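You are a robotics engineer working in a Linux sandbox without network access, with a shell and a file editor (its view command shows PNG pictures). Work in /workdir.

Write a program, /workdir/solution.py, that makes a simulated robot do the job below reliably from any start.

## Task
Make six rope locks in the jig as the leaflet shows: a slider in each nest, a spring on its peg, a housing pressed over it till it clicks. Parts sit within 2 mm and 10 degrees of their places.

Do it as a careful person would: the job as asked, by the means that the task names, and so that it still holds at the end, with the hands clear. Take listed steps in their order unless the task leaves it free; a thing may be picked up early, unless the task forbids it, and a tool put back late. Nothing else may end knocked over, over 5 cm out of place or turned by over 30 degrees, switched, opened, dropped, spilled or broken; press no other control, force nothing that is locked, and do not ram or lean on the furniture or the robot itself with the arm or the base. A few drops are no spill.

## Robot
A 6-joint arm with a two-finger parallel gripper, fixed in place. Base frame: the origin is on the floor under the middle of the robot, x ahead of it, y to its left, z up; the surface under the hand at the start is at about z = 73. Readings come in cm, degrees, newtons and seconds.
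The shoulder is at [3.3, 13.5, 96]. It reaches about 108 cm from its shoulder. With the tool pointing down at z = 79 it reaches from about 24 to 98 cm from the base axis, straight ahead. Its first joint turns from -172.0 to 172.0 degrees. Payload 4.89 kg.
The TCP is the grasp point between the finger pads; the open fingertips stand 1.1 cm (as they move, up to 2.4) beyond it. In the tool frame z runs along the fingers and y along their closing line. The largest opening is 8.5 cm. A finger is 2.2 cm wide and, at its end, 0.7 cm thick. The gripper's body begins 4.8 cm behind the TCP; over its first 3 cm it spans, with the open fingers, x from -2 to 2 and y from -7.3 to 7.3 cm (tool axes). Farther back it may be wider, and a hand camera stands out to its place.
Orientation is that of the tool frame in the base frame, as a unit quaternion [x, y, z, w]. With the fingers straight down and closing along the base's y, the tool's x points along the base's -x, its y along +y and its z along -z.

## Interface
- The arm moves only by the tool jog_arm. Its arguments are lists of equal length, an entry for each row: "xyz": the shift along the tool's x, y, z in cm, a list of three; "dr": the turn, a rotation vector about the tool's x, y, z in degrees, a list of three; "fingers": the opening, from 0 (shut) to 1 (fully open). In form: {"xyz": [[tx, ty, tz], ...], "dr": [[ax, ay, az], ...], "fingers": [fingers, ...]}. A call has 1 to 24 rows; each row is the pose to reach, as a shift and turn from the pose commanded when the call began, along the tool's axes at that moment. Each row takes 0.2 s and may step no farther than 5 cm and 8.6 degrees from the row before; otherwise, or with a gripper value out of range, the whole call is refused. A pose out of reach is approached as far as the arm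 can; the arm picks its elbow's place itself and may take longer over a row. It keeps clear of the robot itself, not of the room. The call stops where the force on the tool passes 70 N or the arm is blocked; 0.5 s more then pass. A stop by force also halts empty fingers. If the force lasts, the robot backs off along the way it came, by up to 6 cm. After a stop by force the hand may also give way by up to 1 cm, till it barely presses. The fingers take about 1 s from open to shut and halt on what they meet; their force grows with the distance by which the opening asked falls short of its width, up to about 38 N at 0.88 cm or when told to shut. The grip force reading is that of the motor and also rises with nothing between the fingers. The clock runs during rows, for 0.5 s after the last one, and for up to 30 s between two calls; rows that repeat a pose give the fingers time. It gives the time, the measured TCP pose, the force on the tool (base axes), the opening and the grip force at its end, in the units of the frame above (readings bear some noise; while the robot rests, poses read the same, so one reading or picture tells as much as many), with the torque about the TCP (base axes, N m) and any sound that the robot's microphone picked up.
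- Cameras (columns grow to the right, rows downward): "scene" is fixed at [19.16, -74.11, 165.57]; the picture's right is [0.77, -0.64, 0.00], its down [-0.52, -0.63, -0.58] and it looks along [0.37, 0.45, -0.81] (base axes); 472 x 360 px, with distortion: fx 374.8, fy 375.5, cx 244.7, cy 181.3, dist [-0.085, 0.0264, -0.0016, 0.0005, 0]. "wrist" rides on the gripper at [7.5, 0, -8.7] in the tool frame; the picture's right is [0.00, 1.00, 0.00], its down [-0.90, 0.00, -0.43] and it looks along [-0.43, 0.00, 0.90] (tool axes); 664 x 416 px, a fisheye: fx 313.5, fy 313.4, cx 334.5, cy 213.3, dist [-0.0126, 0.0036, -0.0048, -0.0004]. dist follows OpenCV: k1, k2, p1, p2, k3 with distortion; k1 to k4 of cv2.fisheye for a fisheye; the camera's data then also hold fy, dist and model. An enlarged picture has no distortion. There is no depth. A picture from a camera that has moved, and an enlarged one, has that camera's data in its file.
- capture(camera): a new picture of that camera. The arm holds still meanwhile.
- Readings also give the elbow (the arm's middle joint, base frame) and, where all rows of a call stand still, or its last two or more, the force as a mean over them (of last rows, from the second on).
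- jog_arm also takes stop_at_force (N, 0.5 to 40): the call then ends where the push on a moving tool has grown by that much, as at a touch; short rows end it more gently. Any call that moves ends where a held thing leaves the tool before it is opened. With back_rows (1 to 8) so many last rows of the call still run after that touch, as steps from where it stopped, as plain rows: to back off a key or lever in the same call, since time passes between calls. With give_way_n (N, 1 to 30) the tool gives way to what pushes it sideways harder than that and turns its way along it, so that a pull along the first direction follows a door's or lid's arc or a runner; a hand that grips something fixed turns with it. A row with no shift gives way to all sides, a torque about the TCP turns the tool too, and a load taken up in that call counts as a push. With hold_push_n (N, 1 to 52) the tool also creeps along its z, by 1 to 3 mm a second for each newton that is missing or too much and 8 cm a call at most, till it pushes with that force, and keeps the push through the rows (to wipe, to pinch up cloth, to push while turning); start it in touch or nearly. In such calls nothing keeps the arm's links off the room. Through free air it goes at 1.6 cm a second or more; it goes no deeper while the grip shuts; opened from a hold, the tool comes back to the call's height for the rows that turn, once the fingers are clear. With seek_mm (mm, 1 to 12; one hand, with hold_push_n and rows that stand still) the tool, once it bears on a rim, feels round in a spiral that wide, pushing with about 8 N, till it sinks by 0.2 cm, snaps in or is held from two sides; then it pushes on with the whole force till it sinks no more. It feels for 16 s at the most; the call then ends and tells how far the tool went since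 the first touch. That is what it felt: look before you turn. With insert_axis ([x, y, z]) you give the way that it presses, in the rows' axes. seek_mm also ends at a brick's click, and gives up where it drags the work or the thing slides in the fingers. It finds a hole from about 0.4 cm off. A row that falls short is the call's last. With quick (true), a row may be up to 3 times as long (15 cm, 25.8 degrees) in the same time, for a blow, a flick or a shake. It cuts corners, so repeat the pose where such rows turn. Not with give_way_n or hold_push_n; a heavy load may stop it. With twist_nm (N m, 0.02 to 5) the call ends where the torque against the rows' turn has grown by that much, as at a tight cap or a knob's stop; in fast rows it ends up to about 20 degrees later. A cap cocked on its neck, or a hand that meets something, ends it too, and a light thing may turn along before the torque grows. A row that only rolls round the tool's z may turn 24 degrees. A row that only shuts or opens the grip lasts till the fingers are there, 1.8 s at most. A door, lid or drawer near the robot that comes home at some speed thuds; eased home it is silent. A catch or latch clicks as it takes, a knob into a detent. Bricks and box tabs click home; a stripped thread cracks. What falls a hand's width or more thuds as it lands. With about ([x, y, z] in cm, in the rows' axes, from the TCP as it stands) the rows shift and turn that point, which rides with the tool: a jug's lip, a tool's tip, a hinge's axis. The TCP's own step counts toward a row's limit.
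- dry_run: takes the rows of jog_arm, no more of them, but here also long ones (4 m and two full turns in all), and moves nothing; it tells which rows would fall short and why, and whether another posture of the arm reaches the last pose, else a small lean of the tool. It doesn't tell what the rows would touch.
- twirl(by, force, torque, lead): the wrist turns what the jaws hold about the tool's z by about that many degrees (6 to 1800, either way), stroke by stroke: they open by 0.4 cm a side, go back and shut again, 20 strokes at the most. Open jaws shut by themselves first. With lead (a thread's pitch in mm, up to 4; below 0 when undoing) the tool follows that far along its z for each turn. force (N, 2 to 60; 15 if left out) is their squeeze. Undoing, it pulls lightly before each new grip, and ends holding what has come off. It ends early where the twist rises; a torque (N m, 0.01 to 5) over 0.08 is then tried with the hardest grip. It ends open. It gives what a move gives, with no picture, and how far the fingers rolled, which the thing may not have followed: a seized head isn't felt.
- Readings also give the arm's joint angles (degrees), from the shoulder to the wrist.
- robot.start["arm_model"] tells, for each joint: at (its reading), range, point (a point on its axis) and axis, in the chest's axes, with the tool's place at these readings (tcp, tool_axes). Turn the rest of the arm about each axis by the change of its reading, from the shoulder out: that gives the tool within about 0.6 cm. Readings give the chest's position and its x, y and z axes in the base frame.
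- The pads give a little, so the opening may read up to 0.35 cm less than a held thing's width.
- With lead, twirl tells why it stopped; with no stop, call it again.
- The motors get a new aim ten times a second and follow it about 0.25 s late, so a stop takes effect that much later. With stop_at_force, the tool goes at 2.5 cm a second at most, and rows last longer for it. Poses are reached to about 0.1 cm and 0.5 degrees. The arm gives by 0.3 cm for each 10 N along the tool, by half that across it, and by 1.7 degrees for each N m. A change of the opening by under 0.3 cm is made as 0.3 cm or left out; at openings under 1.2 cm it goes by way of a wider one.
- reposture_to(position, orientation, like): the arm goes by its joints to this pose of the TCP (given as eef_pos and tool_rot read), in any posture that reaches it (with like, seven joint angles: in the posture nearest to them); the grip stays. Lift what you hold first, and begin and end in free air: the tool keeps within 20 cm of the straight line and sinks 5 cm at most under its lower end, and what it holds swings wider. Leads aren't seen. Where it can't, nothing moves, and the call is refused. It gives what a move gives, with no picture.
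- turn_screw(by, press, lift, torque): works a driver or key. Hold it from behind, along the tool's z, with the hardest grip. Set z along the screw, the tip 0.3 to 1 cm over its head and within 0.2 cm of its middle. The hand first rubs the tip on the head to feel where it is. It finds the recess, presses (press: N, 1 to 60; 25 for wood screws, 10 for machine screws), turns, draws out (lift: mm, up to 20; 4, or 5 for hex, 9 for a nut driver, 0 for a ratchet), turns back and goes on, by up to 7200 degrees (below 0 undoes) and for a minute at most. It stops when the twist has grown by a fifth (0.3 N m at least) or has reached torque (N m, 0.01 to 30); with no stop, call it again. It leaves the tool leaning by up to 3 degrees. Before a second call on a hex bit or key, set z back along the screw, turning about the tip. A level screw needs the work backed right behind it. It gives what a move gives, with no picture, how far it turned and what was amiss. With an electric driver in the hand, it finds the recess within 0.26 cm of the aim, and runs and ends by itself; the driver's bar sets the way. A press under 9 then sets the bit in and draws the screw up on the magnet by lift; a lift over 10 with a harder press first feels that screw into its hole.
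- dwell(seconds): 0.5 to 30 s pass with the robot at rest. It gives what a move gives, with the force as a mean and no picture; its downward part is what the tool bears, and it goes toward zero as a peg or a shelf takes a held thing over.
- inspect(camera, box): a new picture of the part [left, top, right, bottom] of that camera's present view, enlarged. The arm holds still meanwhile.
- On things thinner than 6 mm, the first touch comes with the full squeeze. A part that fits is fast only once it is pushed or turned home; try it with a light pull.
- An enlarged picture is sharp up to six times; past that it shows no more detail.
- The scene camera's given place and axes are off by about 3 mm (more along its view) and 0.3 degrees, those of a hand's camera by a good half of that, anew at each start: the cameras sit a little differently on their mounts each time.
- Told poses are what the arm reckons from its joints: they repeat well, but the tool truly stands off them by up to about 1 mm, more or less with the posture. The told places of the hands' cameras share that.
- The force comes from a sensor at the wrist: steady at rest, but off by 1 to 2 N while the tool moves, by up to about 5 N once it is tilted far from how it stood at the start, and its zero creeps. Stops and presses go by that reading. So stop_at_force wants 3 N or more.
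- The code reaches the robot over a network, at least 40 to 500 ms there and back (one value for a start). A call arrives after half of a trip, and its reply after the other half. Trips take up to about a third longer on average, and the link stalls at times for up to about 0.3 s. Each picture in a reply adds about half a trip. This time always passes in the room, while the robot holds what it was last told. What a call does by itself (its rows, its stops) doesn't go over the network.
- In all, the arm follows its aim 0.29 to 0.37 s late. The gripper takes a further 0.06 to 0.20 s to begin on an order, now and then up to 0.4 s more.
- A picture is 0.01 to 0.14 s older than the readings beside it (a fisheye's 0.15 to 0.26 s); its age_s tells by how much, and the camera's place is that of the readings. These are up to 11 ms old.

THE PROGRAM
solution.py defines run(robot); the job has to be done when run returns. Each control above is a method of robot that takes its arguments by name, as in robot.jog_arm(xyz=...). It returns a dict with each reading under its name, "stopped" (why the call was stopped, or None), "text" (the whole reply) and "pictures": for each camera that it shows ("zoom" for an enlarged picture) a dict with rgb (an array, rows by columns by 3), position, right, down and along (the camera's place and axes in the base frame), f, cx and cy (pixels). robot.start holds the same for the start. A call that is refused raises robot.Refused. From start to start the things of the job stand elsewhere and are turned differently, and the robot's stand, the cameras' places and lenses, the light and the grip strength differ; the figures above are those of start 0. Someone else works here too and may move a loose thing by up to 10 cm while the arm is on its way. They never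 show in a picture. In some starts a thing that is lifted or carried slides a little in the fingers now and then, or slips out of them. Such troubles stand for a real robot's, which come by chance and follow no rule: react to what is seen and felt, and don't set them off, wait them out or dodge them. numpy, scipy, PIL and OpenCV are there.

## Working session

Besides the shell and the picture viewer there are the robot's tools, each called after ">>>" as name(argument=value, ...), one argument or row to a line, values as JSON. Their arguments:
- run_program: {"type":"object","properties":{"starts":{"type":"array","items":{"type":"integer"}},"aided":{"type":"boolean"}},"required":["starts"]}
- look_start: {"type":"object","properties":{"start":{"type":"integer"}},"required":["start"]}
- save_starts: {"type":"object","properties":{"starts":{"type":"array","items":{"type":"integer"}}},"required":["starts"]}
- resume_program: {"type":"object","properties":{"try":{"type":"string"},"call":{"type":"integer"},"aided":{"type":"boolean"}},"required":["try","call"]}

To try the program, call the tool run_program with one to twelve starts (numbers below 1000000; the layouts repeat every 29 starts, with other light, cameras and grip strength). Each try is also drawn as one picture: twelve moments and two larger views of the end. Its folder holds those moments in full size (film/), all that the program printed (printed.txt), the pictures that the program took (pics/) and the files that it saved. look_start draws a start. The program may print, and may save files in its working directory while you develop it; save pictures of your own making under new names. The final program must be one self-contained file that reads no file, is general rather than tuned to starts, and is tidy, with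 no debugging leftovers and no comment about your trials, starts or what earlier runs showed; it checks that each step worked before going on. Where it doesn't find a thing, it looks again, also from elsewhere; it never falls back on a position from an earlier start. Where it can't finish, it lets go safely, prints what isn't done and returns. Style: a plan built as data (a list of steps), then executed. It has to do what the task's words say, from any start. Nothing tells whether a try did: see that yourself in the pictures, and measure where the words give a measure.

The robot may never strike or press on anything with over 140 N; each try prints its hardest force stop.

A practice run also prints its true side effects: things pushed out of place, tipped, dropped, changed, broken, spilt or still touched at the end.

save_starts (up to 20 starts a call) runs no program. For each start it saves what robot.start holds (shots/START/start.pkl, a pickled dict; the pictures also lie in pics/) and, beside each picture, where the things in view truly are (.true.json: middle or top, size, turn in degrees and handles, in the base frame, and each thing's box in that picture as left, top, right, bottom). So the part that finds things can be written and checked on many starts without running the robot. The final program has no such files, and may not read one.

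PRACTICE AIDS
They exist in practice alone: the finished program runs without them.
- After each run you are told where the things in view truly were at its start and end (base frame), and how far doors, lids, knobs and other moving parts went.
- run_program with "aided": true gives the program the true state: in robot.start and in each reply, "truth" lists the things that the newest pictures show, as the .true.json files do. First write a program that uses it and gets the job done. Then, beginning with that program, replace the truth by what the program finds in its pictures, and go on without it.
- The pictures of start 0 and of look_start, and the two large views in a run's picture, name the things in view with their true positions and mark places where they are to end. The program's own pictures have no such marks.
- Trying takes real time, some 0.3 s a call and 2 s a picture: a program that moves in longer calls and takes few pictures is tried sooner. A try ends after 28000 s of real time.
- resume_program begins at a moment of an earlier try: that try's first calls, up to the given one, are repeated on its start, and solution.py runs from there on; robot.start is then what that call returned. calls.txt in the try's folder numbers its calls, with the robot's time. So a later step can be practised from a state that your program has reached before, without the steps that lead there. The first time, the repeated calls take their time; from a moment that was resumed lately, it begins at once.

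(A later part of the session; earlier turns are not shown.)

View /tmp/m0.png

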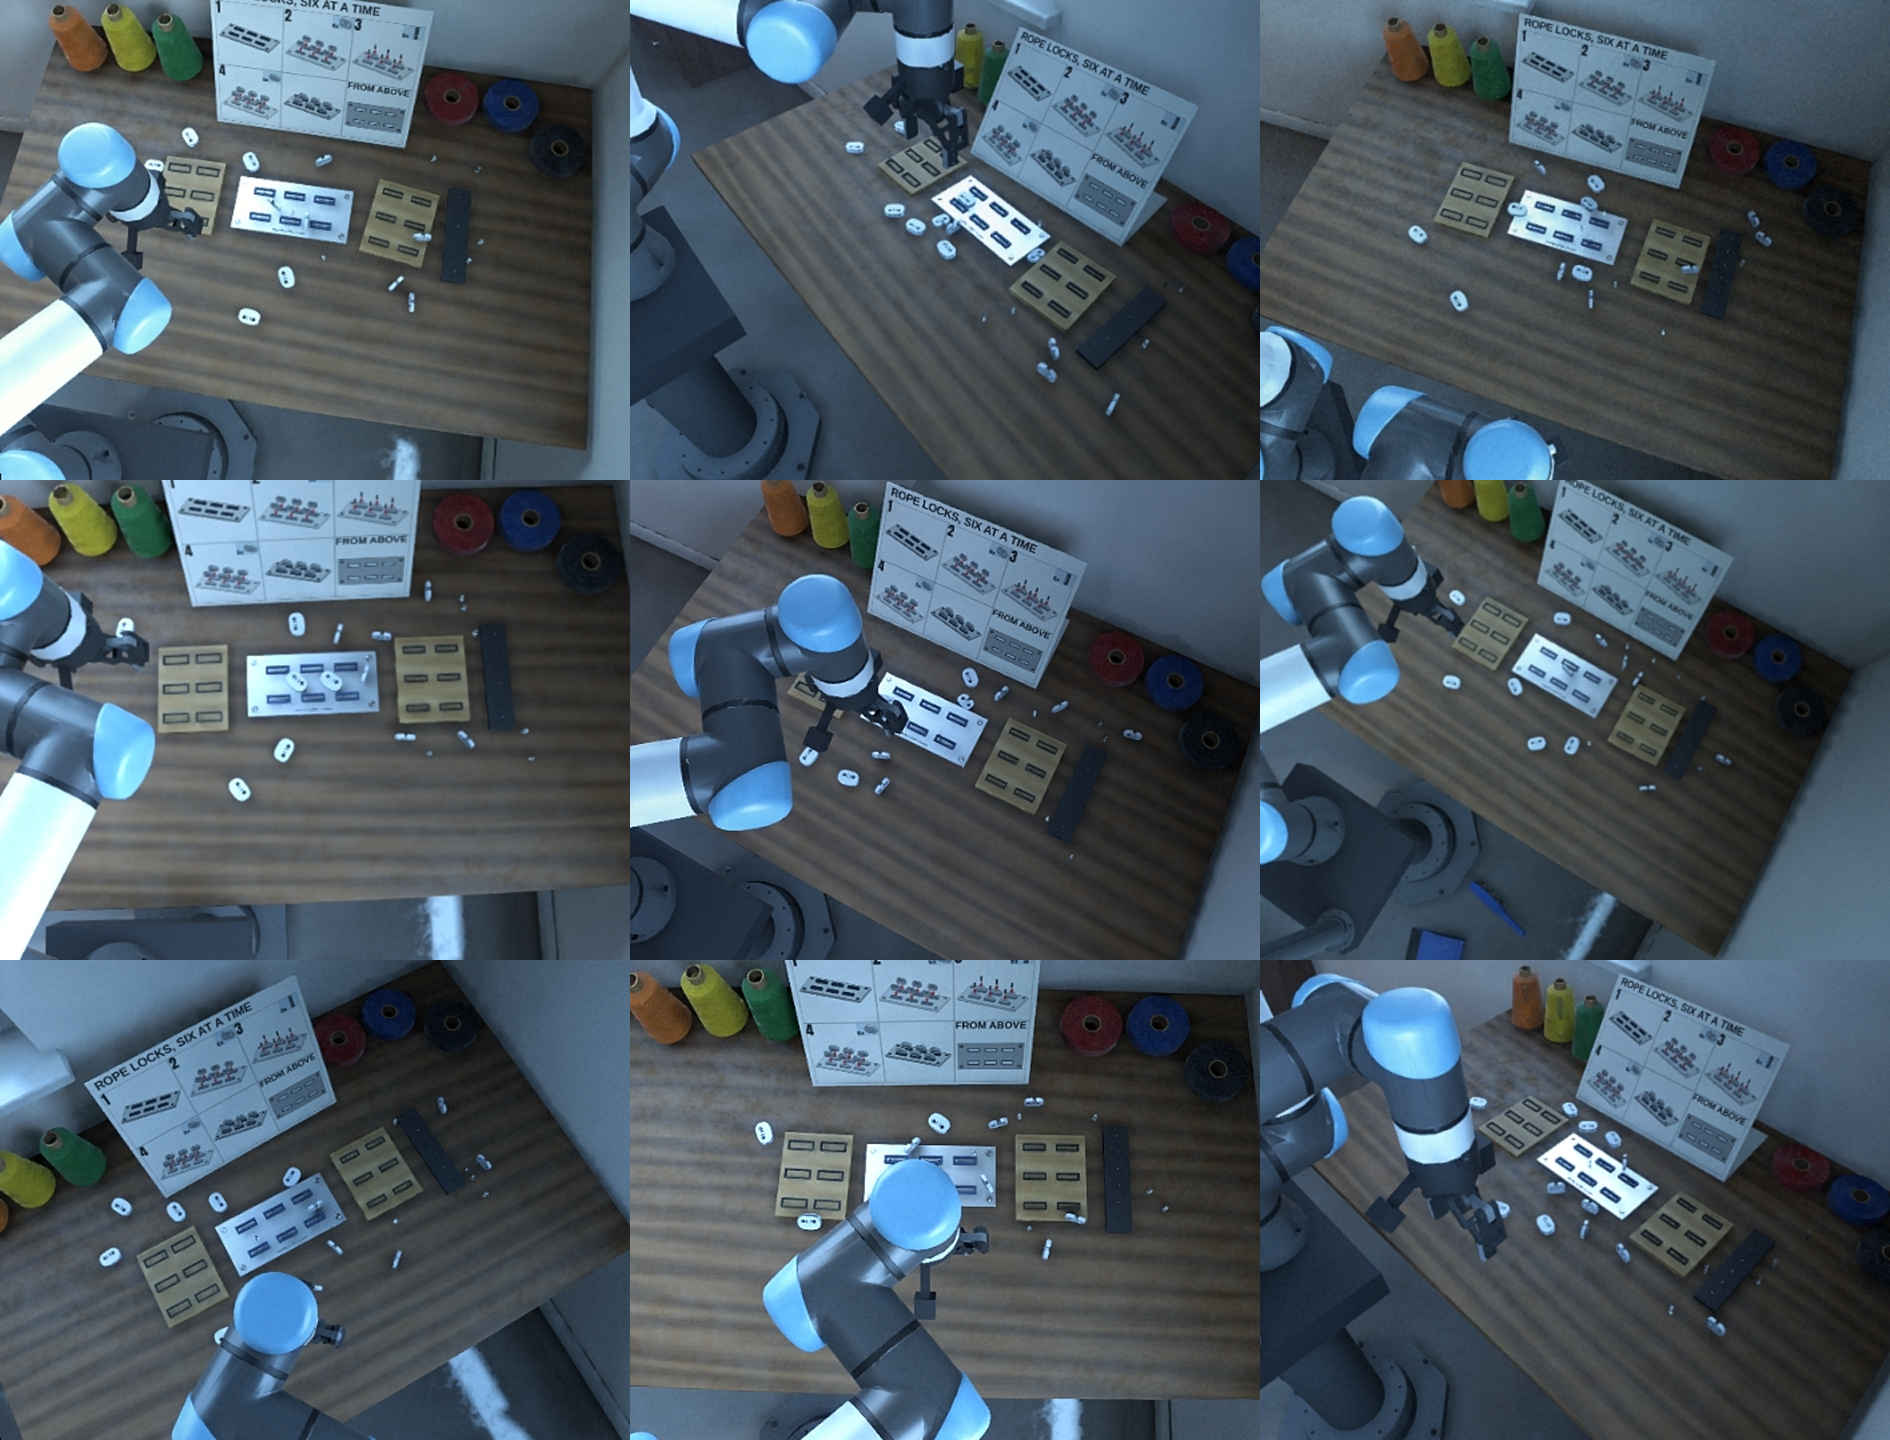

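View /tmp/m1.png

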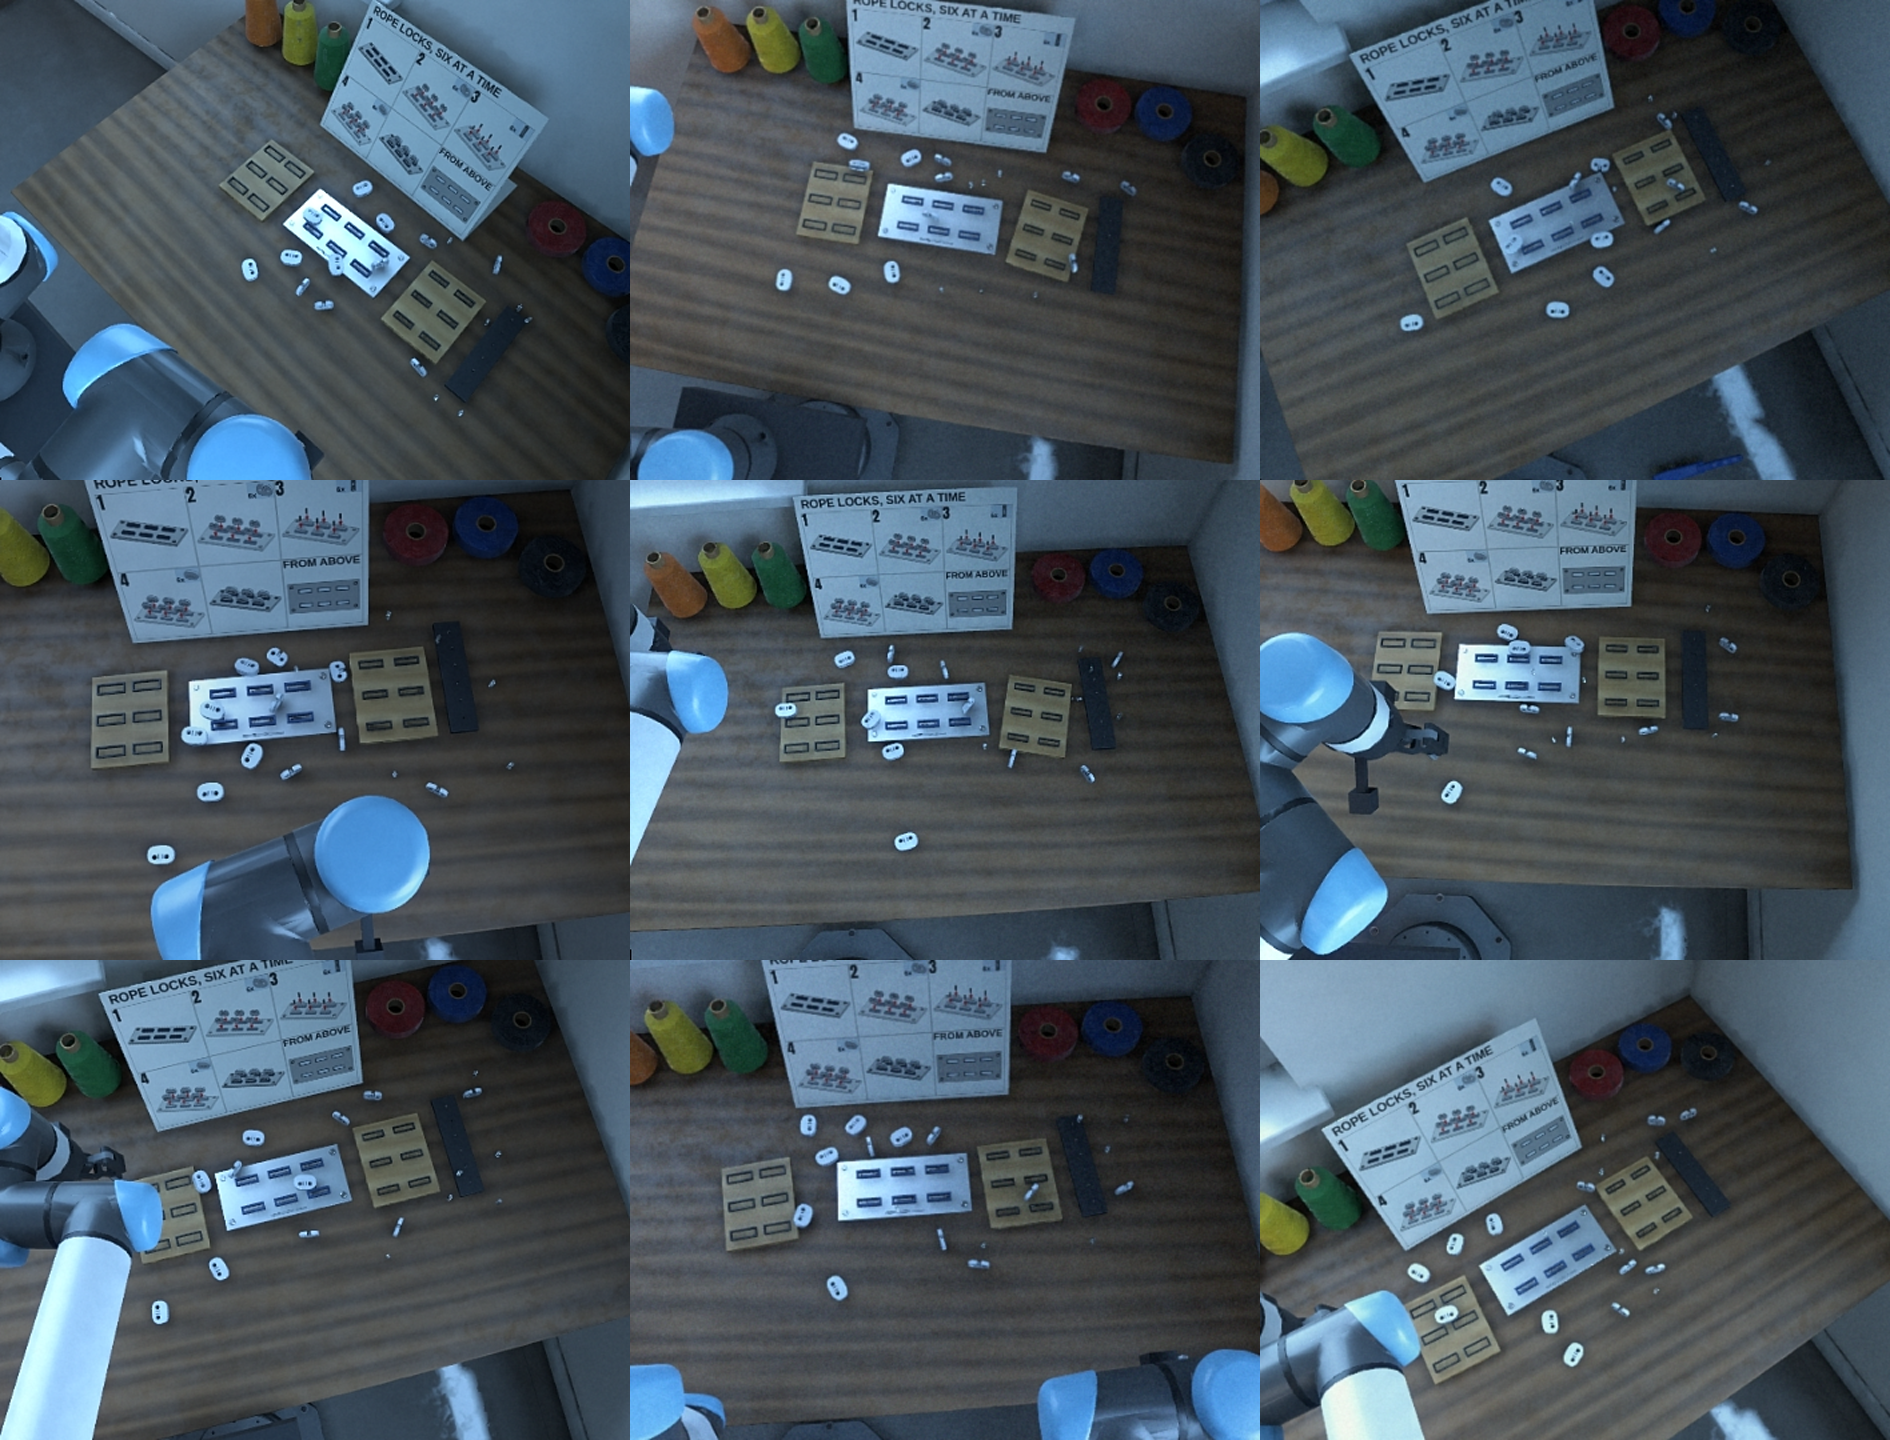

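```bash
mkdir -p /workdir/dev && cd /workdir && cat > solution.py <<'E'
import numpy as np, os, sys, pickle
from scipy.spatial.transform import Rotation as Rot

def down(yaw, tilt=0):
    return Rot.from_euler('z', yaw, degrees=True) * Rot.from_quat([0,1,0,0]) * Rot.from_euler('y', tilt, degrees=True)

def run(robot):
    print(os.getcwd(), os.listdir('.'), sys.version)
    print(os.path.exists('/workdir/dev'))
    print([a for a in dir(robot) if not a.startswith('_')])
    print(robot.start.get('truth'))
    r = robot.inspect(camera='scene', box=[240,40,410,220])
    print(r['text'], {k:{a:(b if a!='rgb' else b.shape) for a,b in v.items()} for k,v in r['pictures'].items()})
    r = robot.reposture_to(position=[66,-30,95], orientation=list(down(0,-30).as_quat()))
    print(r['text'])
    r = robot.capture(camera='wrist')
    print(r['text'], r.get('truth'))
    r = robot.reposture_to(position=[60,-28,85], orientation=list(down(0).as_quat()))
    print(r['text'])
    r = robot.capture(camera='wrist')
    print(r['text'], r.get('truth'))
    r = robot.inspect(camera='wrist', box=[200,40,460,220])
    print(r['text'], {k:{a:(b if a!='rgb' else b.shape) for a,b in v.items()} for k,v in r['pictures'].items()})
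    r = robot.jog_arm(xyz=[[0,0,-1]], dr=[[0,0,0]], fingers=[1])
    print(r['text'], r.keys(), r['pictures'].keys())
E
```

```text
(no output)
```

>>> run_program(
  starts=[0],
  aided=true,
)

```text
start 0: the program ran to its end; ended at 5 s after 7 calls; force stops 0; side effects: none; picture: runs/002_start0/film.png
truly, at the start (base frame, cm): rope lock slider middle [65.4, -39.1, 73.3], turned -71.0 degrees; rope lock spring middle [43.0, -34.1, 74.0], turned 56.0 degrees; rope lock slider middle [67.9, -48.6, 74.3], turned -104.0 degrees; rope lock slider middle [55.3, -25.9, 75.3], turned -32.0 degrees; rope lock slider middle [54.4, -32.7, 75.3], turned 2.0 degrees; rope lock slider middle [60.6, -16.9, 75.3], turned -102.0 degrees; rope lock spring middle [70.0, -42.9, 74.0], turned 85.0 degrees; rope lock slider middle [59.8, -45.4, 75.5], turned 61.0 degrees; rope lock spring middle [67.8, -57.6, 74.0], turned -40.0 degrees; rope lock housing middle [58.5, -9.7, 74.8], turned 71.0 degrees; rope lock housing middle [47.1, -13.6, 73.6], turned 71.0 degrees; rope lock housing middle [40.6, -17.8, 73.6], turned -11.0 degrees; rope lock housing middle [68.7, -34.9, 73.6], turned 121.0 degrees; rope lock housing middle [59.7, 9.0, 73.6], turned 39.0 degrees; rope lock housing middle [47.3, -26.2, 73.6], turned -141.0 degrees; housing rack middle [61.3, -5.9, 73.9], turned -89.0 degrees
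truly, at the end (base frame, cm): rope lock slider middle [65.4, -39.1, 73.3], turned -71.0 degrees; rope lock spring middle [43.0, -34.1, 74.0], turned 56.0 degrees; rope lock slider middle [67.9, -48.6, 74.3], turned -104.0 degrees; rope lock spring middle [43.2, -59.1, 74.0], turned 7.0 degrees; rope lock slider middle [55.3, -25.9, 75.3], turned -32.0 degrees; rope lock spring middle [60.3, -71.0, 74.0], turned -112.0 degrees; rope lock slider middle [54.4, -32.7, 75.3], turned 2.0 degrees; rope lock spring middle [49.2, -60.4, 74.0], turned -168.0 degrees; rope lock slider middle [60.6, -16.9, 75.3], turned -102.0 degrees; rope lock spring middle [70.0, -42.9, 74.0], turned 85.0 degrees; rope lock slider middle [59.8, -45.4, 75.5], turned 61.0 degrees; rope lock spring middle [67.8, -57.6, 74.0], turned -40.0 degrees; rope lock housing middle [58.5, -9.7, 74.8], turned 71.0 degrees; rope lock housing middle [47.1, -13.6, 73.6], turned 71.0 degrees; rope lock housing middle [40.6, -17.8, 73.6], turned -11.0 degrees; rope lock housing middle [68.7, -34.9, 73.6], turned 121.0 degrees
 spring', 'centre': [60.3, -71.0, 74.0], 'size': [0.6, 0.6, 2.1], 'yaw': -112.0, 'tilt': 0, 'foot_top_z': [73.0, 75.1]}, {'name': 'rope lock slider', 'centre': [54.4, -32.7, 75.3], 'size': [3.6, 0.7, 2.6], 'yaw': 2.0, 'tilt': 0, 'foot_top_z': [74.0, 76.6]}, {'name': 'rope lock spring', 'centre': [49.2, -60.4, 74.0], 'size': [0.6, 0.6, 2.1], 'yaw': -168.0, 'tilt': 0, 'foot_top_z': [73.0, 75.1]}, {'name': 'rope lock slider', 'centre': [60.6, -16.9, 75.3], 'size': [3.6, 0.7, 2.6], 'yaw': -102.0, 'tilt': 0, 'foot_top_z': [74.0, 76.6]}, {'name': 'rope lock spring', 'centre': [70.0, -42.9, 74.0], 'size': [0.6, 0.6, 2.1], 'yaw': 85.0, 'tilt': 0, 'foot_top_z': [73.0, 75.1]}, {'name': 'rope lock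 slider', 'centre': [59.8, -45.4, 75.5], 'size': [3.6, 0.7, 2.6], 'yaw': 61.0, 'tilt': 0, 'foot_top_z': [74.2, 76.8]}, {'name': 'rope lock spring', 'centre': [67.8, -57.6, 74.0], 'size': [0.6, 0.6, 2.1], 'yaw': -40.0, 'tilt': 0, 'foot_top_z': [73.0, 75.1]}, {'name': 'rope lock housing', 'centre': [58.5, -9.7, 74.8], 'size': [4.2, 1.1, 2.8], 'yaw': 71.0, 'tilt': 90, 'foot_top_z': [74.2, 75.3]}, {'name': 'rope lock housing', 'centre': [47.1, -13.6, 73.6], 'size': [4.2, 1.1, 2.8], 'yaw': 71.0, 'tilt': 90, 'foot_top_z': [73.0, 74.1]}, {'name': 'rope lock housing', 'centre': [40.6, -17.8, 73.6], 'size': [4.2, 1.1, 2.8], 'yaw': -11.0, 'tilt': 90, 'foot_top_z': [73.0, 74.1]}, {'name': 'rope lock housing', 'centre': [68.7, -34.9, 73.6], 'size': [4.2, 1.1, 2.8], 'yaw': 121.0, 'tilt': 90, 'foot_top_z': [73.0, 74.1]}]
2.12 times; it has an f, cx and cy of its own {'zoom': {'position': array([ 52.54, -28.12,  93.66]), 'right': array([1.4e-03, 1.0e+00, 3.0e-04]), 'down': array([ 0.9026, -0.0014,  0.4304]), 'along': array([ 4.304e-01, -3.000e-04, -9.026e-01]), 'f': 663.2, 'cx': 345.1, 'cy': 546.8, 'age_s': 0.217, 'rgb': (664, 664, 3)}}
t: 5.2
eef_pos: [60.03, -28.01, 85.99]
tool_rot: [0.0, 1.0, 0.0, 0.0]
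contact_force: [0.1, 0.0, -0.8]
torque: [0.01, -0.01, -0.01]
grip_width: 8.53
grip_force: 0.0
joint angles: [-40.1, 25.7, 0.0, 102.2, 127.9, 90.0, -40.1]
elbow: [20.61, -11.3, 134.29]
joints allow a turn about the tool's z of: [210.0, -130.0]
chest position: [-0.01, -0.0, 96.02]
chest axes: [[1.0, 0.0, 0.0], [0.0, 1.0, 0.0], [0.0, 0.0, 1.0]] dict_keys(['stopped', 'text', 't', 'eef_pos', 'tool_rot', 'contact_force', 'torque', 'grip_width', 'grip_force', 'joint angles', 'elbow', "joints allow a turn about the tool's z of", 'chest position', 'chest axes', 'truth', 'pictures']) dict_keys([])
```

```bash
cd /workdir; ls -R runs/002_start0; cut -c1-400 runs/002_start0/printed.txt | head -70; cat runs/002_start0/calls.txt
```

```text
runs/002_start0:
calls.txt
film
film.png
pics
printed.txt
solution.py

runs/002_start0/film:
00_0s.png
01_0s.png
02_0s.png
03_5s.png
04_5s.png
05_5s.png
06_5s.png
07_5s.png
08_5s.png
09_5s.png
10_5s.png
11_5s.png

runs/002_start0/pics:
000_scene.json
000_scene.png
000_wrist.json
000_wrist.png
001_zoom.json
001_zoom.png
003_wrist.json
003_wrist.png
005_wrist.json
005_wrist.png
006_zoom.json
006_zoom.png
/workdir/runs/002_start0 ['.link', 'solution.py', 'printed.txt', 'pics'] 3.13.15 (main, Aug  5 2026, 12:25:43) [GCC 15.3.0]
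True
['Refused', 'start']
[{'name': 'rope lock slider', 'centre': [65.4, -39.1, 73.3], 'size': [3.6, 0.7, 2.6], 'yaw': -71.0, 'tilt': 90, 'foot_top_z': [73.0, 73.7]}, {'name': 'rope lock spring', 'centre': [43.0, -34.1, 74.0], 'size': [0.6, 0.6, 2.1], 'yaw': 56.0, 'tilt': 0, 'foot_top_z': [73.0, 75.1]}, {'name': 'rope lock slider', 'centre': [67.9, -48.6, 74.3], 'size': [3.6, 0.7, 2.6], 'yaw': -104.0, 'tilt': 0, 'foot_top_
1.94 times; it has an f, cx and cy of its own {'zoom': {'position': array([ 19.16, -74.11, 165.57]), 'right': array([ 0.7716, -0.6362,  0.    ]), 'down': array([-0.5177, -0.6278, -0.5812]), 'along': array([ 0.3698,  0.4485, -0.8137]), 'f': 728.3, 'cx': 75.9, 'cy': 280.5, 'age_s': 0.053, 'rgb': (357, 472, 3)}}
t: 2.2
eef_pos: [65.98, -30.07, 95.0]
tool_rot: [0.0, 0.966, 0.002, 0.258]
contact_force: [1.3, 0.0, 1.3]
torque: [-0.02, 0.3, 0.01]
grip_width: 8.53
grip_force: 0.1
joint angles: [-45.8, 19.9, 0.0, 107.3, 148.9, 68.9, -41.8]
elbow: [16.6, -9.9, 136.0]
chest position: [-0.01, -0.01, 96.02]
chest axes: [[1.0, -0.0003, 0.0], [0.0003, 1.0, 0.0], [0.0, 0.0, 1.0]]
taken [{'name': 'rope lock slider', 'centre': [65.4, -39.1, 73.3], 'size': [3.6, 0.7, 2.6], 'yaw': -71.0, 'tilt': 90, 'foot_top_z': [73.0, 73.7]}, {'name': 'rope lock slider', 'centre': [67.9, -48.6, 74.3], 'size': [3.6, 0.7, 2.6], 'yaw': -104.0, 'tilt': 0, 'foot_top_z': [73.0, 75.6]}, {'name': 'rope lock slider', 'centre': [55.3, -25.9, 75.3], 'size': [3.6, 0.7, 2.6], 'yaw': -32.0, 'tilt': 0, 'fo
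t: 3.9
eef_pos: [60.04, -28.0, 85.04]
tool_rot: [0.002, 1.0, 0.0, 0.001]
contact_force: [0.1, 0.3, 0.5]
torque: [-0.03, 0.0, 0.0]
grip_width: 8.53
grip_force: 0.0
joint angles: [-40.1, 26.5, 0.0, 102.7, 129.3, 90.0, -40.0]
elbow: [21.01, -11.7, 134.0]
chest position: [-0.01, -0.0, 96.02]
chest axes: [[1.0, 0.0, 0.0], [0.0, 1.0, 0.0], [0.0, 0.0, 1.0]]
taken [{'name': 'rope lock slider', 'centre': [65.4, -39.1, 73.3], 'size': [3.6, 0.7, 2.6], 'yaw': -71.0, 'tilt': 90, 'foot_top_z': [73.0, 73.7]}, {'name': 'rope lock spring', 'centre': [43.0, -34.1, 74.0], 'size': [0.6, 0.6, 2.1], 'yaw': 56.0, 'tilt': 0, 'foot_top_z': [73.0, 75.1]}, {'name': 'rope lock slider', 'centre': [67.9, -48.6, 74.3], 'size': [3.6, 0.7, 2.6], 'yaw': -104.0, 'tilt': 0, 'foo
2.12 times; it has an f, cx and cy of its own {'zoom': {'position': array([ 52.54, -28.12,  93.66]), 'right': array([1.4e-03, 1.0e+00, 3.0e-04]), 'down': array([ 0.9026, -0.0014,  0.4304]), 'along': array([ 4.304e-01, -3.000e-04, -9.026e-01]), 'f': 663.2, 'cx': 345.1, 'cy': 546.8, 'age_s': 0.217, 'rgb': (664, 664, 3)}}
t: 5.2
eef_pos: [60.03, -28.01, 85.99]
tool_rot: [0.0, 1.0, 0.0, 0.0]
contact_force: [0.1, 0.0, -0.8]
torque: [0.01, -0.01, -0.01]
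grip_width: 8.53
grip_force: 0.0
joint angles: [-40.1, 25.7, 0.0, 102.2, 127.9, 90.0, -40.1]
elbow: [20.61, -11.3, 134.29]
joints allow a turn about the tool's z of: [210.0, -130.0]
chest position: [-0.01, -0.0, 96.02]
chest axes: [[1.0, 0.0, 0.0], [0.0, 1.0, 0.0], [0.0, 0.0, 1.0]] dict_keys(['stopped', 'text', 't', 'eef_pos', 'tool_rot', 'contact_force', 'torque', 'grip_width', 'grip_force', 'joint angles', 'elbow', "joints allow a turn about the tool's z of", 'chest position', 'chest axes', 'truth', 'pictures']) dict_keys([])
1 0.1 s inspect
2 2.2 s reposture_to
3 2.4 s capture
4 3.9 s reposture_to
5 4.0 s capture
6 4.2 s inspect
7 5.2 s jog_arm
```

View /workdir/runs/002_start0/pics/003_wrist.png

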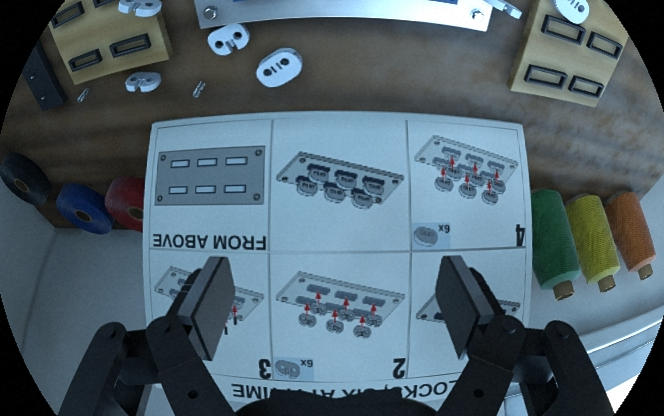

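View /workdir/runs/002_start0/pics/005_wrist.png

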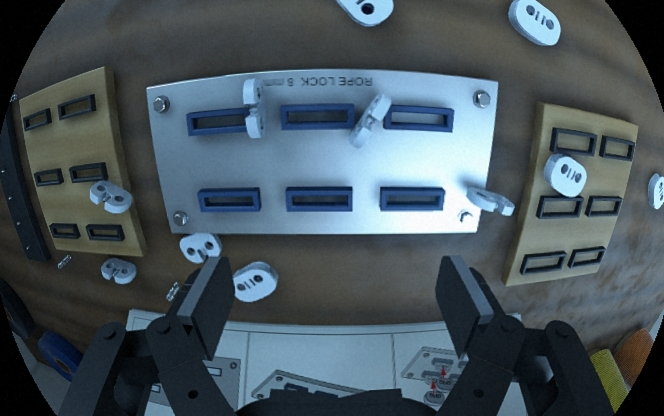

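View /workdir/runs/002_start0/pics/006_zoom.png

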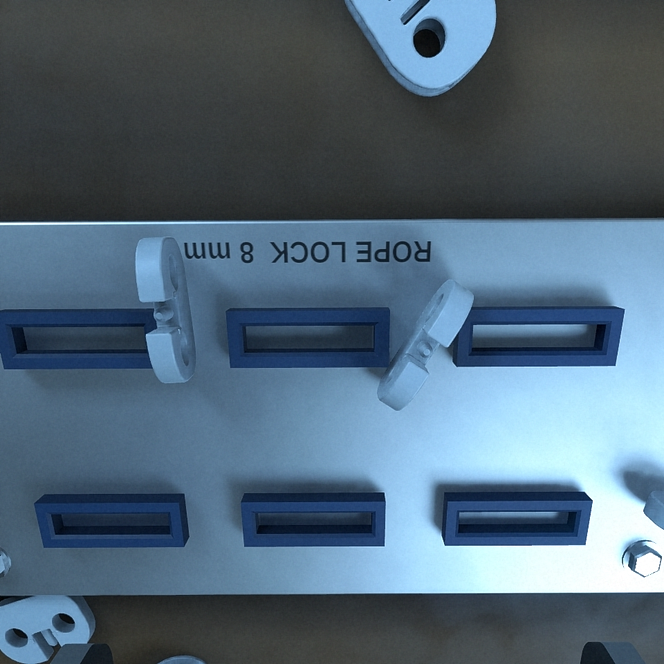

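View /workdir/runs/002_start0/film.png

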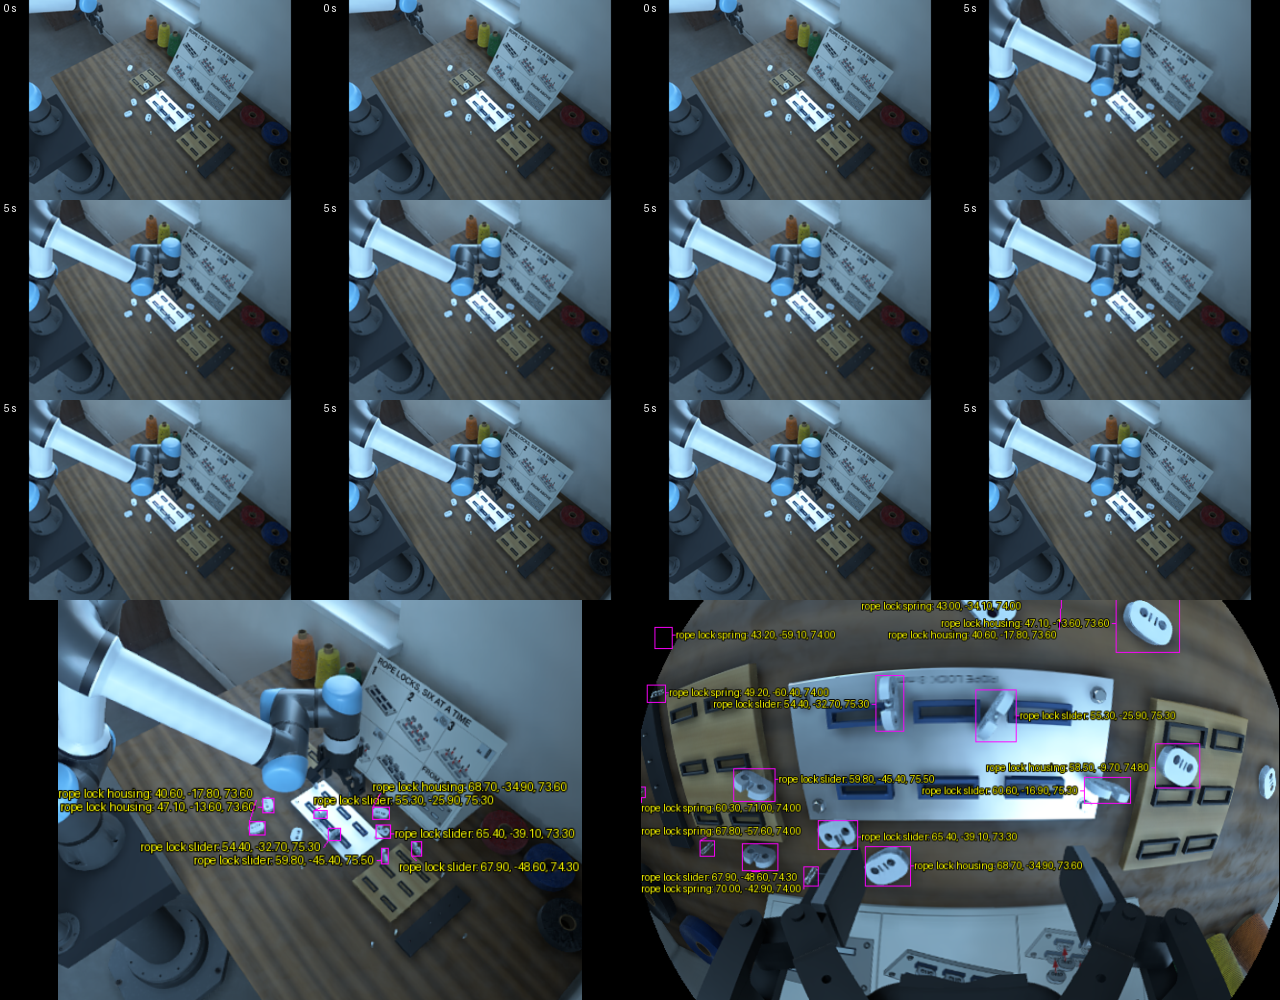

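```bash
cd /workdir && cat > dev/lib.py <<'E'
import numpy as np, pickle, cv2
from scipy.spatial.transform import Rotation as Rot
CAM_T=np.array([7.5,0,-8.7])
a=np.radians(25.5)
CAM_R=np.array([[0,1,0],[-np.cos(a),0,-np.sin(a)],[-np.sin(a),0,np.cos(a)]]).T
def down(yaw, tilt=0):
    return Rot.from_euler('z', yaw, degrees=True) * Rot.from_quat([0,1,0,0]) * Rot.from_euler('y', tilt, degrees=True)
def fish_project(pic, P):
    P=np.atleast_2d(P)-pic['position']
    x,y,z=P@pic['right'],P@pic['down'],P@pic['along']
    r=np.hypot(x,y); th=np.arctan2(r,z); k=pic['dist']
    td=th*(1+k[0]*th**2+k[1]*th**4+k[2]*th**6+k[3]*th**8)
    s=td/np.maximum(r,1e-9)
    return np.c_[pic['cx']+pic['f']*x*s, pic['cy']+pic['fy']*y*s]
def zoom_at(robot,P,half):
    pic=robot.capture(camera='wrist')['pictures']['wrist']
    u,v=fish_project(pic,P)[0]
    h=half/np.linalg.norm(np.array(P)-pic['position'])*pic['f']
    return robot.inspect(camera='wrist',box=[int(max(u-h,0)),int(max(v-h,0)),int(min(u+h,664)),int(min(v+h,416))])
def cam_look(P,yaw,tilt,dist,off=0):
    """tool pose so that the camera's ray (off deg above the axis) hits P at dist"""
    R=down(yaw,tilt)
    o=np.radians(off)
    ray=R.apply(CAM_R@np.array([0,-np.sin(o),np.cos(o)]))
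    return np.array(P)-ray*dist-R.apply(CAM_T),R
def go(robot,p,R):
    r=robot.reposture_to(position=[float(x) for x in p],orientation=[float(x) for x in R.as_quat()])
    return robot.dwell(seconds=0.5)
E
cat > solution.py <<'E'
import sys; sys.path.insert(0,'/workdir/dev')
from lib import *
def run(robot):
    go(robot,[66,-30,95],down(0,-30))
    for box in [[150,120,275,250],[272,115,410,250],[405,115,530,250],[140,245,275,385],[272,248,410,385],[405,248,530,385], [280,355,320,385],[410,220,450,250]]:
        r=robot.inspect(camera='wrist',box=box); print(r['text'])
    def look(P,yaw,tilt,dist,half,off=0):
        p,R=cam_look(P,yaw,tilt,dist,off)
        print('look',P,yaw,tilt,p)
        try:
            go(robot,[p[0],p[1],max(p[2],92)],R); go(robot,p,R)
            r=zoom_at(robot,P,half); print(r['text'])
            go(robot,[p[0],p[1],max(p[2],92)],R)
        except robot.Refused as e: print('refused',e)
    H=[47.1,-13.6,73.6]
    look(H,0,0,17,2.8,25)
    look(H,-19,-40,20,2.8)
    look(H,-19+160,-40,20,2.8)
    look(H,-19+90,-40,20,2.8)
    S=[65.4,-39.1,73.3]
    look(S,0,0,17,2.5,25)
    look(S,19,-30,20,2.5)
    S=[67.9,-48.6,74.3]
    look(S,-14,0,17,2.5,25)
    look(S,-14,-40,20,2.5)
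    S=[43,-34.1,74]
    look(S,0,0,17,1.6,25)
    look(S,0,-40,20,1.6)
    look([61.5,-28,74.5],0,0,17,3,25)
    look([61.5,-28,74.5],0,-30,20,3,0)
    look([61.3,-5.9,74.5],0,0,22,9,25)
    look([58,-63,74.5],0,-10,22,9,10)
E
```

```text
(no output)
```

>>> run_program(
  starts=[0],
)

```text
start 0: the program ran to its end; ended at 133 s after 122 calls; force stops 0; side effects: none; picture: runs/003_start0/film.png
truly, at the start (base frame, cm): rope lock slider middle [65.4, -39.1, 73.3], turned -71.0 degrees; rope lock spring middle [43.0, -34.1, 74.0], turned 56.0 degrees; rope lock slider middle [67.9, -48.6, 74.3], turned -104.0 degrees; rope lock slider middle [55.3, -25.9, 75.3], turned -32.0 degrees; rope lock slider middle [54.4, -32.7, 75.3], turned 2.0 degrees; rope lock slider middle [60.6, -16.9, 75.3], turned -102.0 degrees; rope lock spring middle [70.0, -42.9, 74.0], turned 85.0 degrees; rope lock slider middle [59.8, -45.4, 75.5], turned 61.0 degrees; rope lock spring middle [67.8, -57.6, 74.0], turned -40.0 degrees; rope lock housing middle [58.5, -9.7, 74.8], turned 71.0 degrees; rope lock housing middle [47.1, -13.6, 73.6], turned 71.0 degrees; rope lock housing middle [40.6, -17.8, 73.6], turned -11.0 degrees; rope lock housing middle [68.7, -34.9, 73.6], turned 121.0 degrees; rope lock housing middle [59.7, 9.0, 73.6], turned 39.0 degrees; rope lock housing middle [47.3, -26.2, 73.6], turned -141.0 degrees; housing rack middle [61.3, -5.9, 73.9], turned -89.0 degrees
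truly, at the end (base frame, cm): rope lock slider middle [65.4, -39.1, 73.3], turned -71.0 degrees; rope lock spring middle [43.0, -34.1, 74.0], turned 56.0 degrees; rope lock slider middle [67.9, -48.6, 74.3], turned -104.0 degrees; rope lock spring middle [43.2, -59.1, 74.0], turned 7.0 degrees; rope lock slider middle [55.3, -25.9, 75.3], turned -32.0 degrees; rope lock spring middle [60.3, -71.0, 74.0], turned -112.0 degrees; rope lock slider middle [54.4, -32.7, 75.3], turned 2.0 degrees; rope lock spring middle [49.2, -60.4, 74.0], turned -168.0 degrees; rope lock slider middle [60.6, -16.9, 75.3], turned -102.0 degrees; rope lock spring middle [70.0, -42.9, 74.0], turned 85.0 degrees; rope lock slider middle [59.8, -45.4, 75.5], turned 61.0 degrees; rope lock spring middle [67.8, -57.6, 74.0], turned -40.0 degrees; rope lock housing middle [58.5, -9.7, 74.8], turned 71.0 degrees; rope lock housing middle [68.7, -34.9, 73.6], turned 121.0 degrees; rope lock housing middle [59.7, 9.0, 73.6], turned 39.0 degrees; rope lock housing middle [47.3, -26.2, 73.6], turned -141.0 degrees
4.20 times; it has an f, cx and cy of its own
4.56 times; it has an f, cx and cy of its own
4.02 times; it has an f, cx and cy of its own
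3.34 times; it has an f, cx and cy of its own
4.10 times; it has an f, cx and cy of its own
3.42 times; it has an f, cx and cy of its own
7.90 times; it has an f, cx and cy of its own
7.90 times; it has an f, cx and cy of its own
look [47.1, -13.6, 73.6] 0 0 [ 54.4516489  -13.6         81.89935269]
5.05 times; it has an f, cx and cy of its own
look [47.1, -13.6, 73.6] -19 -40 [ 40.61219203 -11.36606856  80.05018527]
7.43 times; it has an f, cx and cy of its own
look [47.1, -13.6, 73.6] 141 -40 [ 52.43249573 -17.9181699   80.05018527]
7.43 times; it has an f, cx and cy of its own
look [47.1, -13.6, 73.6] 71 -40 [ 44.86606856 -20.08780797  80.05018527]
7.43 times; it has an f, cx and cy of its own
look [65.4, -39.1, 73.3] 0 0 [ 72.7516489  -39.1         81.59935269]
5.69 times; it has an f, cx and cy of its own
look [65.4, -39.1, 73.3] 19 -30 [ 60.0697967  -40.93533618  80.84370373]
7.90 times; it has an f, cx and cy of its own
look [67.9, -48.6, 74.3] -14 0 [ 75.03327351 -50.37852484  82.59935269]
5.69 times; it has an f, cx and cy of its own
look [67.9, -48.6, 74.3] -14 -40 [ 61.24218014 -46.94001907  80.75018527]
7.90 times; it has an f, cx and cy of its own
look [43, -34.1, 74] 0 0 [ 50.3516489  -34.1         82.29935269]
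7.90 times; it has an f, cx and cy of its own
look [43, -34.1, 74] 0 -40 [ 36.13836011 -34.1         80.45018527]
7.90 times; it has an f, cx and cy of its own
look [61.5, -28, 74.5] 0 0 [ 68.8516489  -28.          82.79935269]
4.71 times; it has an f, cx and cy of its own
look [61.5, -28, 74.5] 0 -30 [ 55.86266676 -28.          82.04370373]
6.94 times; it has an f, cx and cy of its own
look [61.3, -5.9, 74.5] 0 0 [68.60801622 -5.9        87.79916231]
1.99 times; it has an f, cx and cy of its own
look [58, -63, 74.5] 0 -10 [ 57.42555316 -63.          87.09141014]
2.11 times; it has an f, cx and cy of its own
```

```bash
cd /workdir; cat > dev/mont.py <<'E'
import cv2, numpy as np, sys, glob
def mont(files,out,cols=3,size=600,rot=False):
    ims=[]
    for f in files:
        im=cv2.imread(f) if isinstance(f,str) else f
        if rot: im=im[::-1,::-1]
        s=size/max(im.shape[:2]); im=cv2.resize(im,None,fx=s,fy=s,interpolation=cv2.INTER_AREA if s<1 else cv2.INTER_CUBIC)
        c=np.zeros((size,size,3),np.uint8); c[:im.shape[0],:im.shape[1]]=im[:size,:size]
        if isinstance(f,str): cv2.putText(c,f.split('/')[-1],(4,14),0,0.5,(0,255,255),1)
        ims.append(c)
    while len(ims)%cols: ims.append(np.zeros((size,size,3),np.uint8))
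    cv2.imwrite(out,np.vstack([np.hstack(ims[i:i+cols]) for i in range(0,len(ims),cols)]))
if __name__=='__main__':
    mont(sys.argv[4:],sys.argv[1],int(sys.argv[2]),int(sys.argv[3]))
E
python3 -c "
import sys; sys.path.insert(0,'dev')
from mont import *
z=sorted(glob.glob('runs/003_start0/pics/*zoom.png')); print(z)
mont([z[i] for i in (5,4,3,2,1,0)],'/tmp/a.png',3,640,True)
mont(z[8:14],'/tmp/b.png',3,640,True)
mont(z[14:20],'/tmp/c.png',3,640,True)
mont(z[20:]+z[6:8],'/tmp/d.png',2,640,True)
"
```

```text
['runs/003_start0/pics/003_zoom.png', 'runs/003_start0/pics/004_zoom.png', 'runs/003_start0/pics/005_zoom.png', 'runs/003_start0/pics/006_zoom.png', 'runs/003_start0/pics/007_zoom.png', 'runs/003_start0/pics/008_zoom.png', 'runs/003_start0/pics/009_zoom.png', 'runs/003_start0/pics/010_zoom.png', 'runs/003_start0/pics/017_zoom.png', 'runs/003_start0/pics/027_zoom.png', 'runs/003_start0/pics/037_zoom.png', 'runs/003_start0/pics/047_zoom.png', 'runs/003_start0/pics/057_zoom.png', 'runs/003_start0/pics/066_zoom.png', 'runs/003_start0/pics/076_zoom.png', 'runs/003_start0/pics/085_zoom.png', 'runs/003_start0/pics/095_zoom.png', 'runs/003_start0/pics/104_zoom.png', 'runs/003_start0/pics/114_zoom.png', 'runs/003_start0/pics/123_zoom.png', 'runs/003_start0/pics/132_zoom.png', 'runs/003_start0/pics/142_zoom.png']
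```

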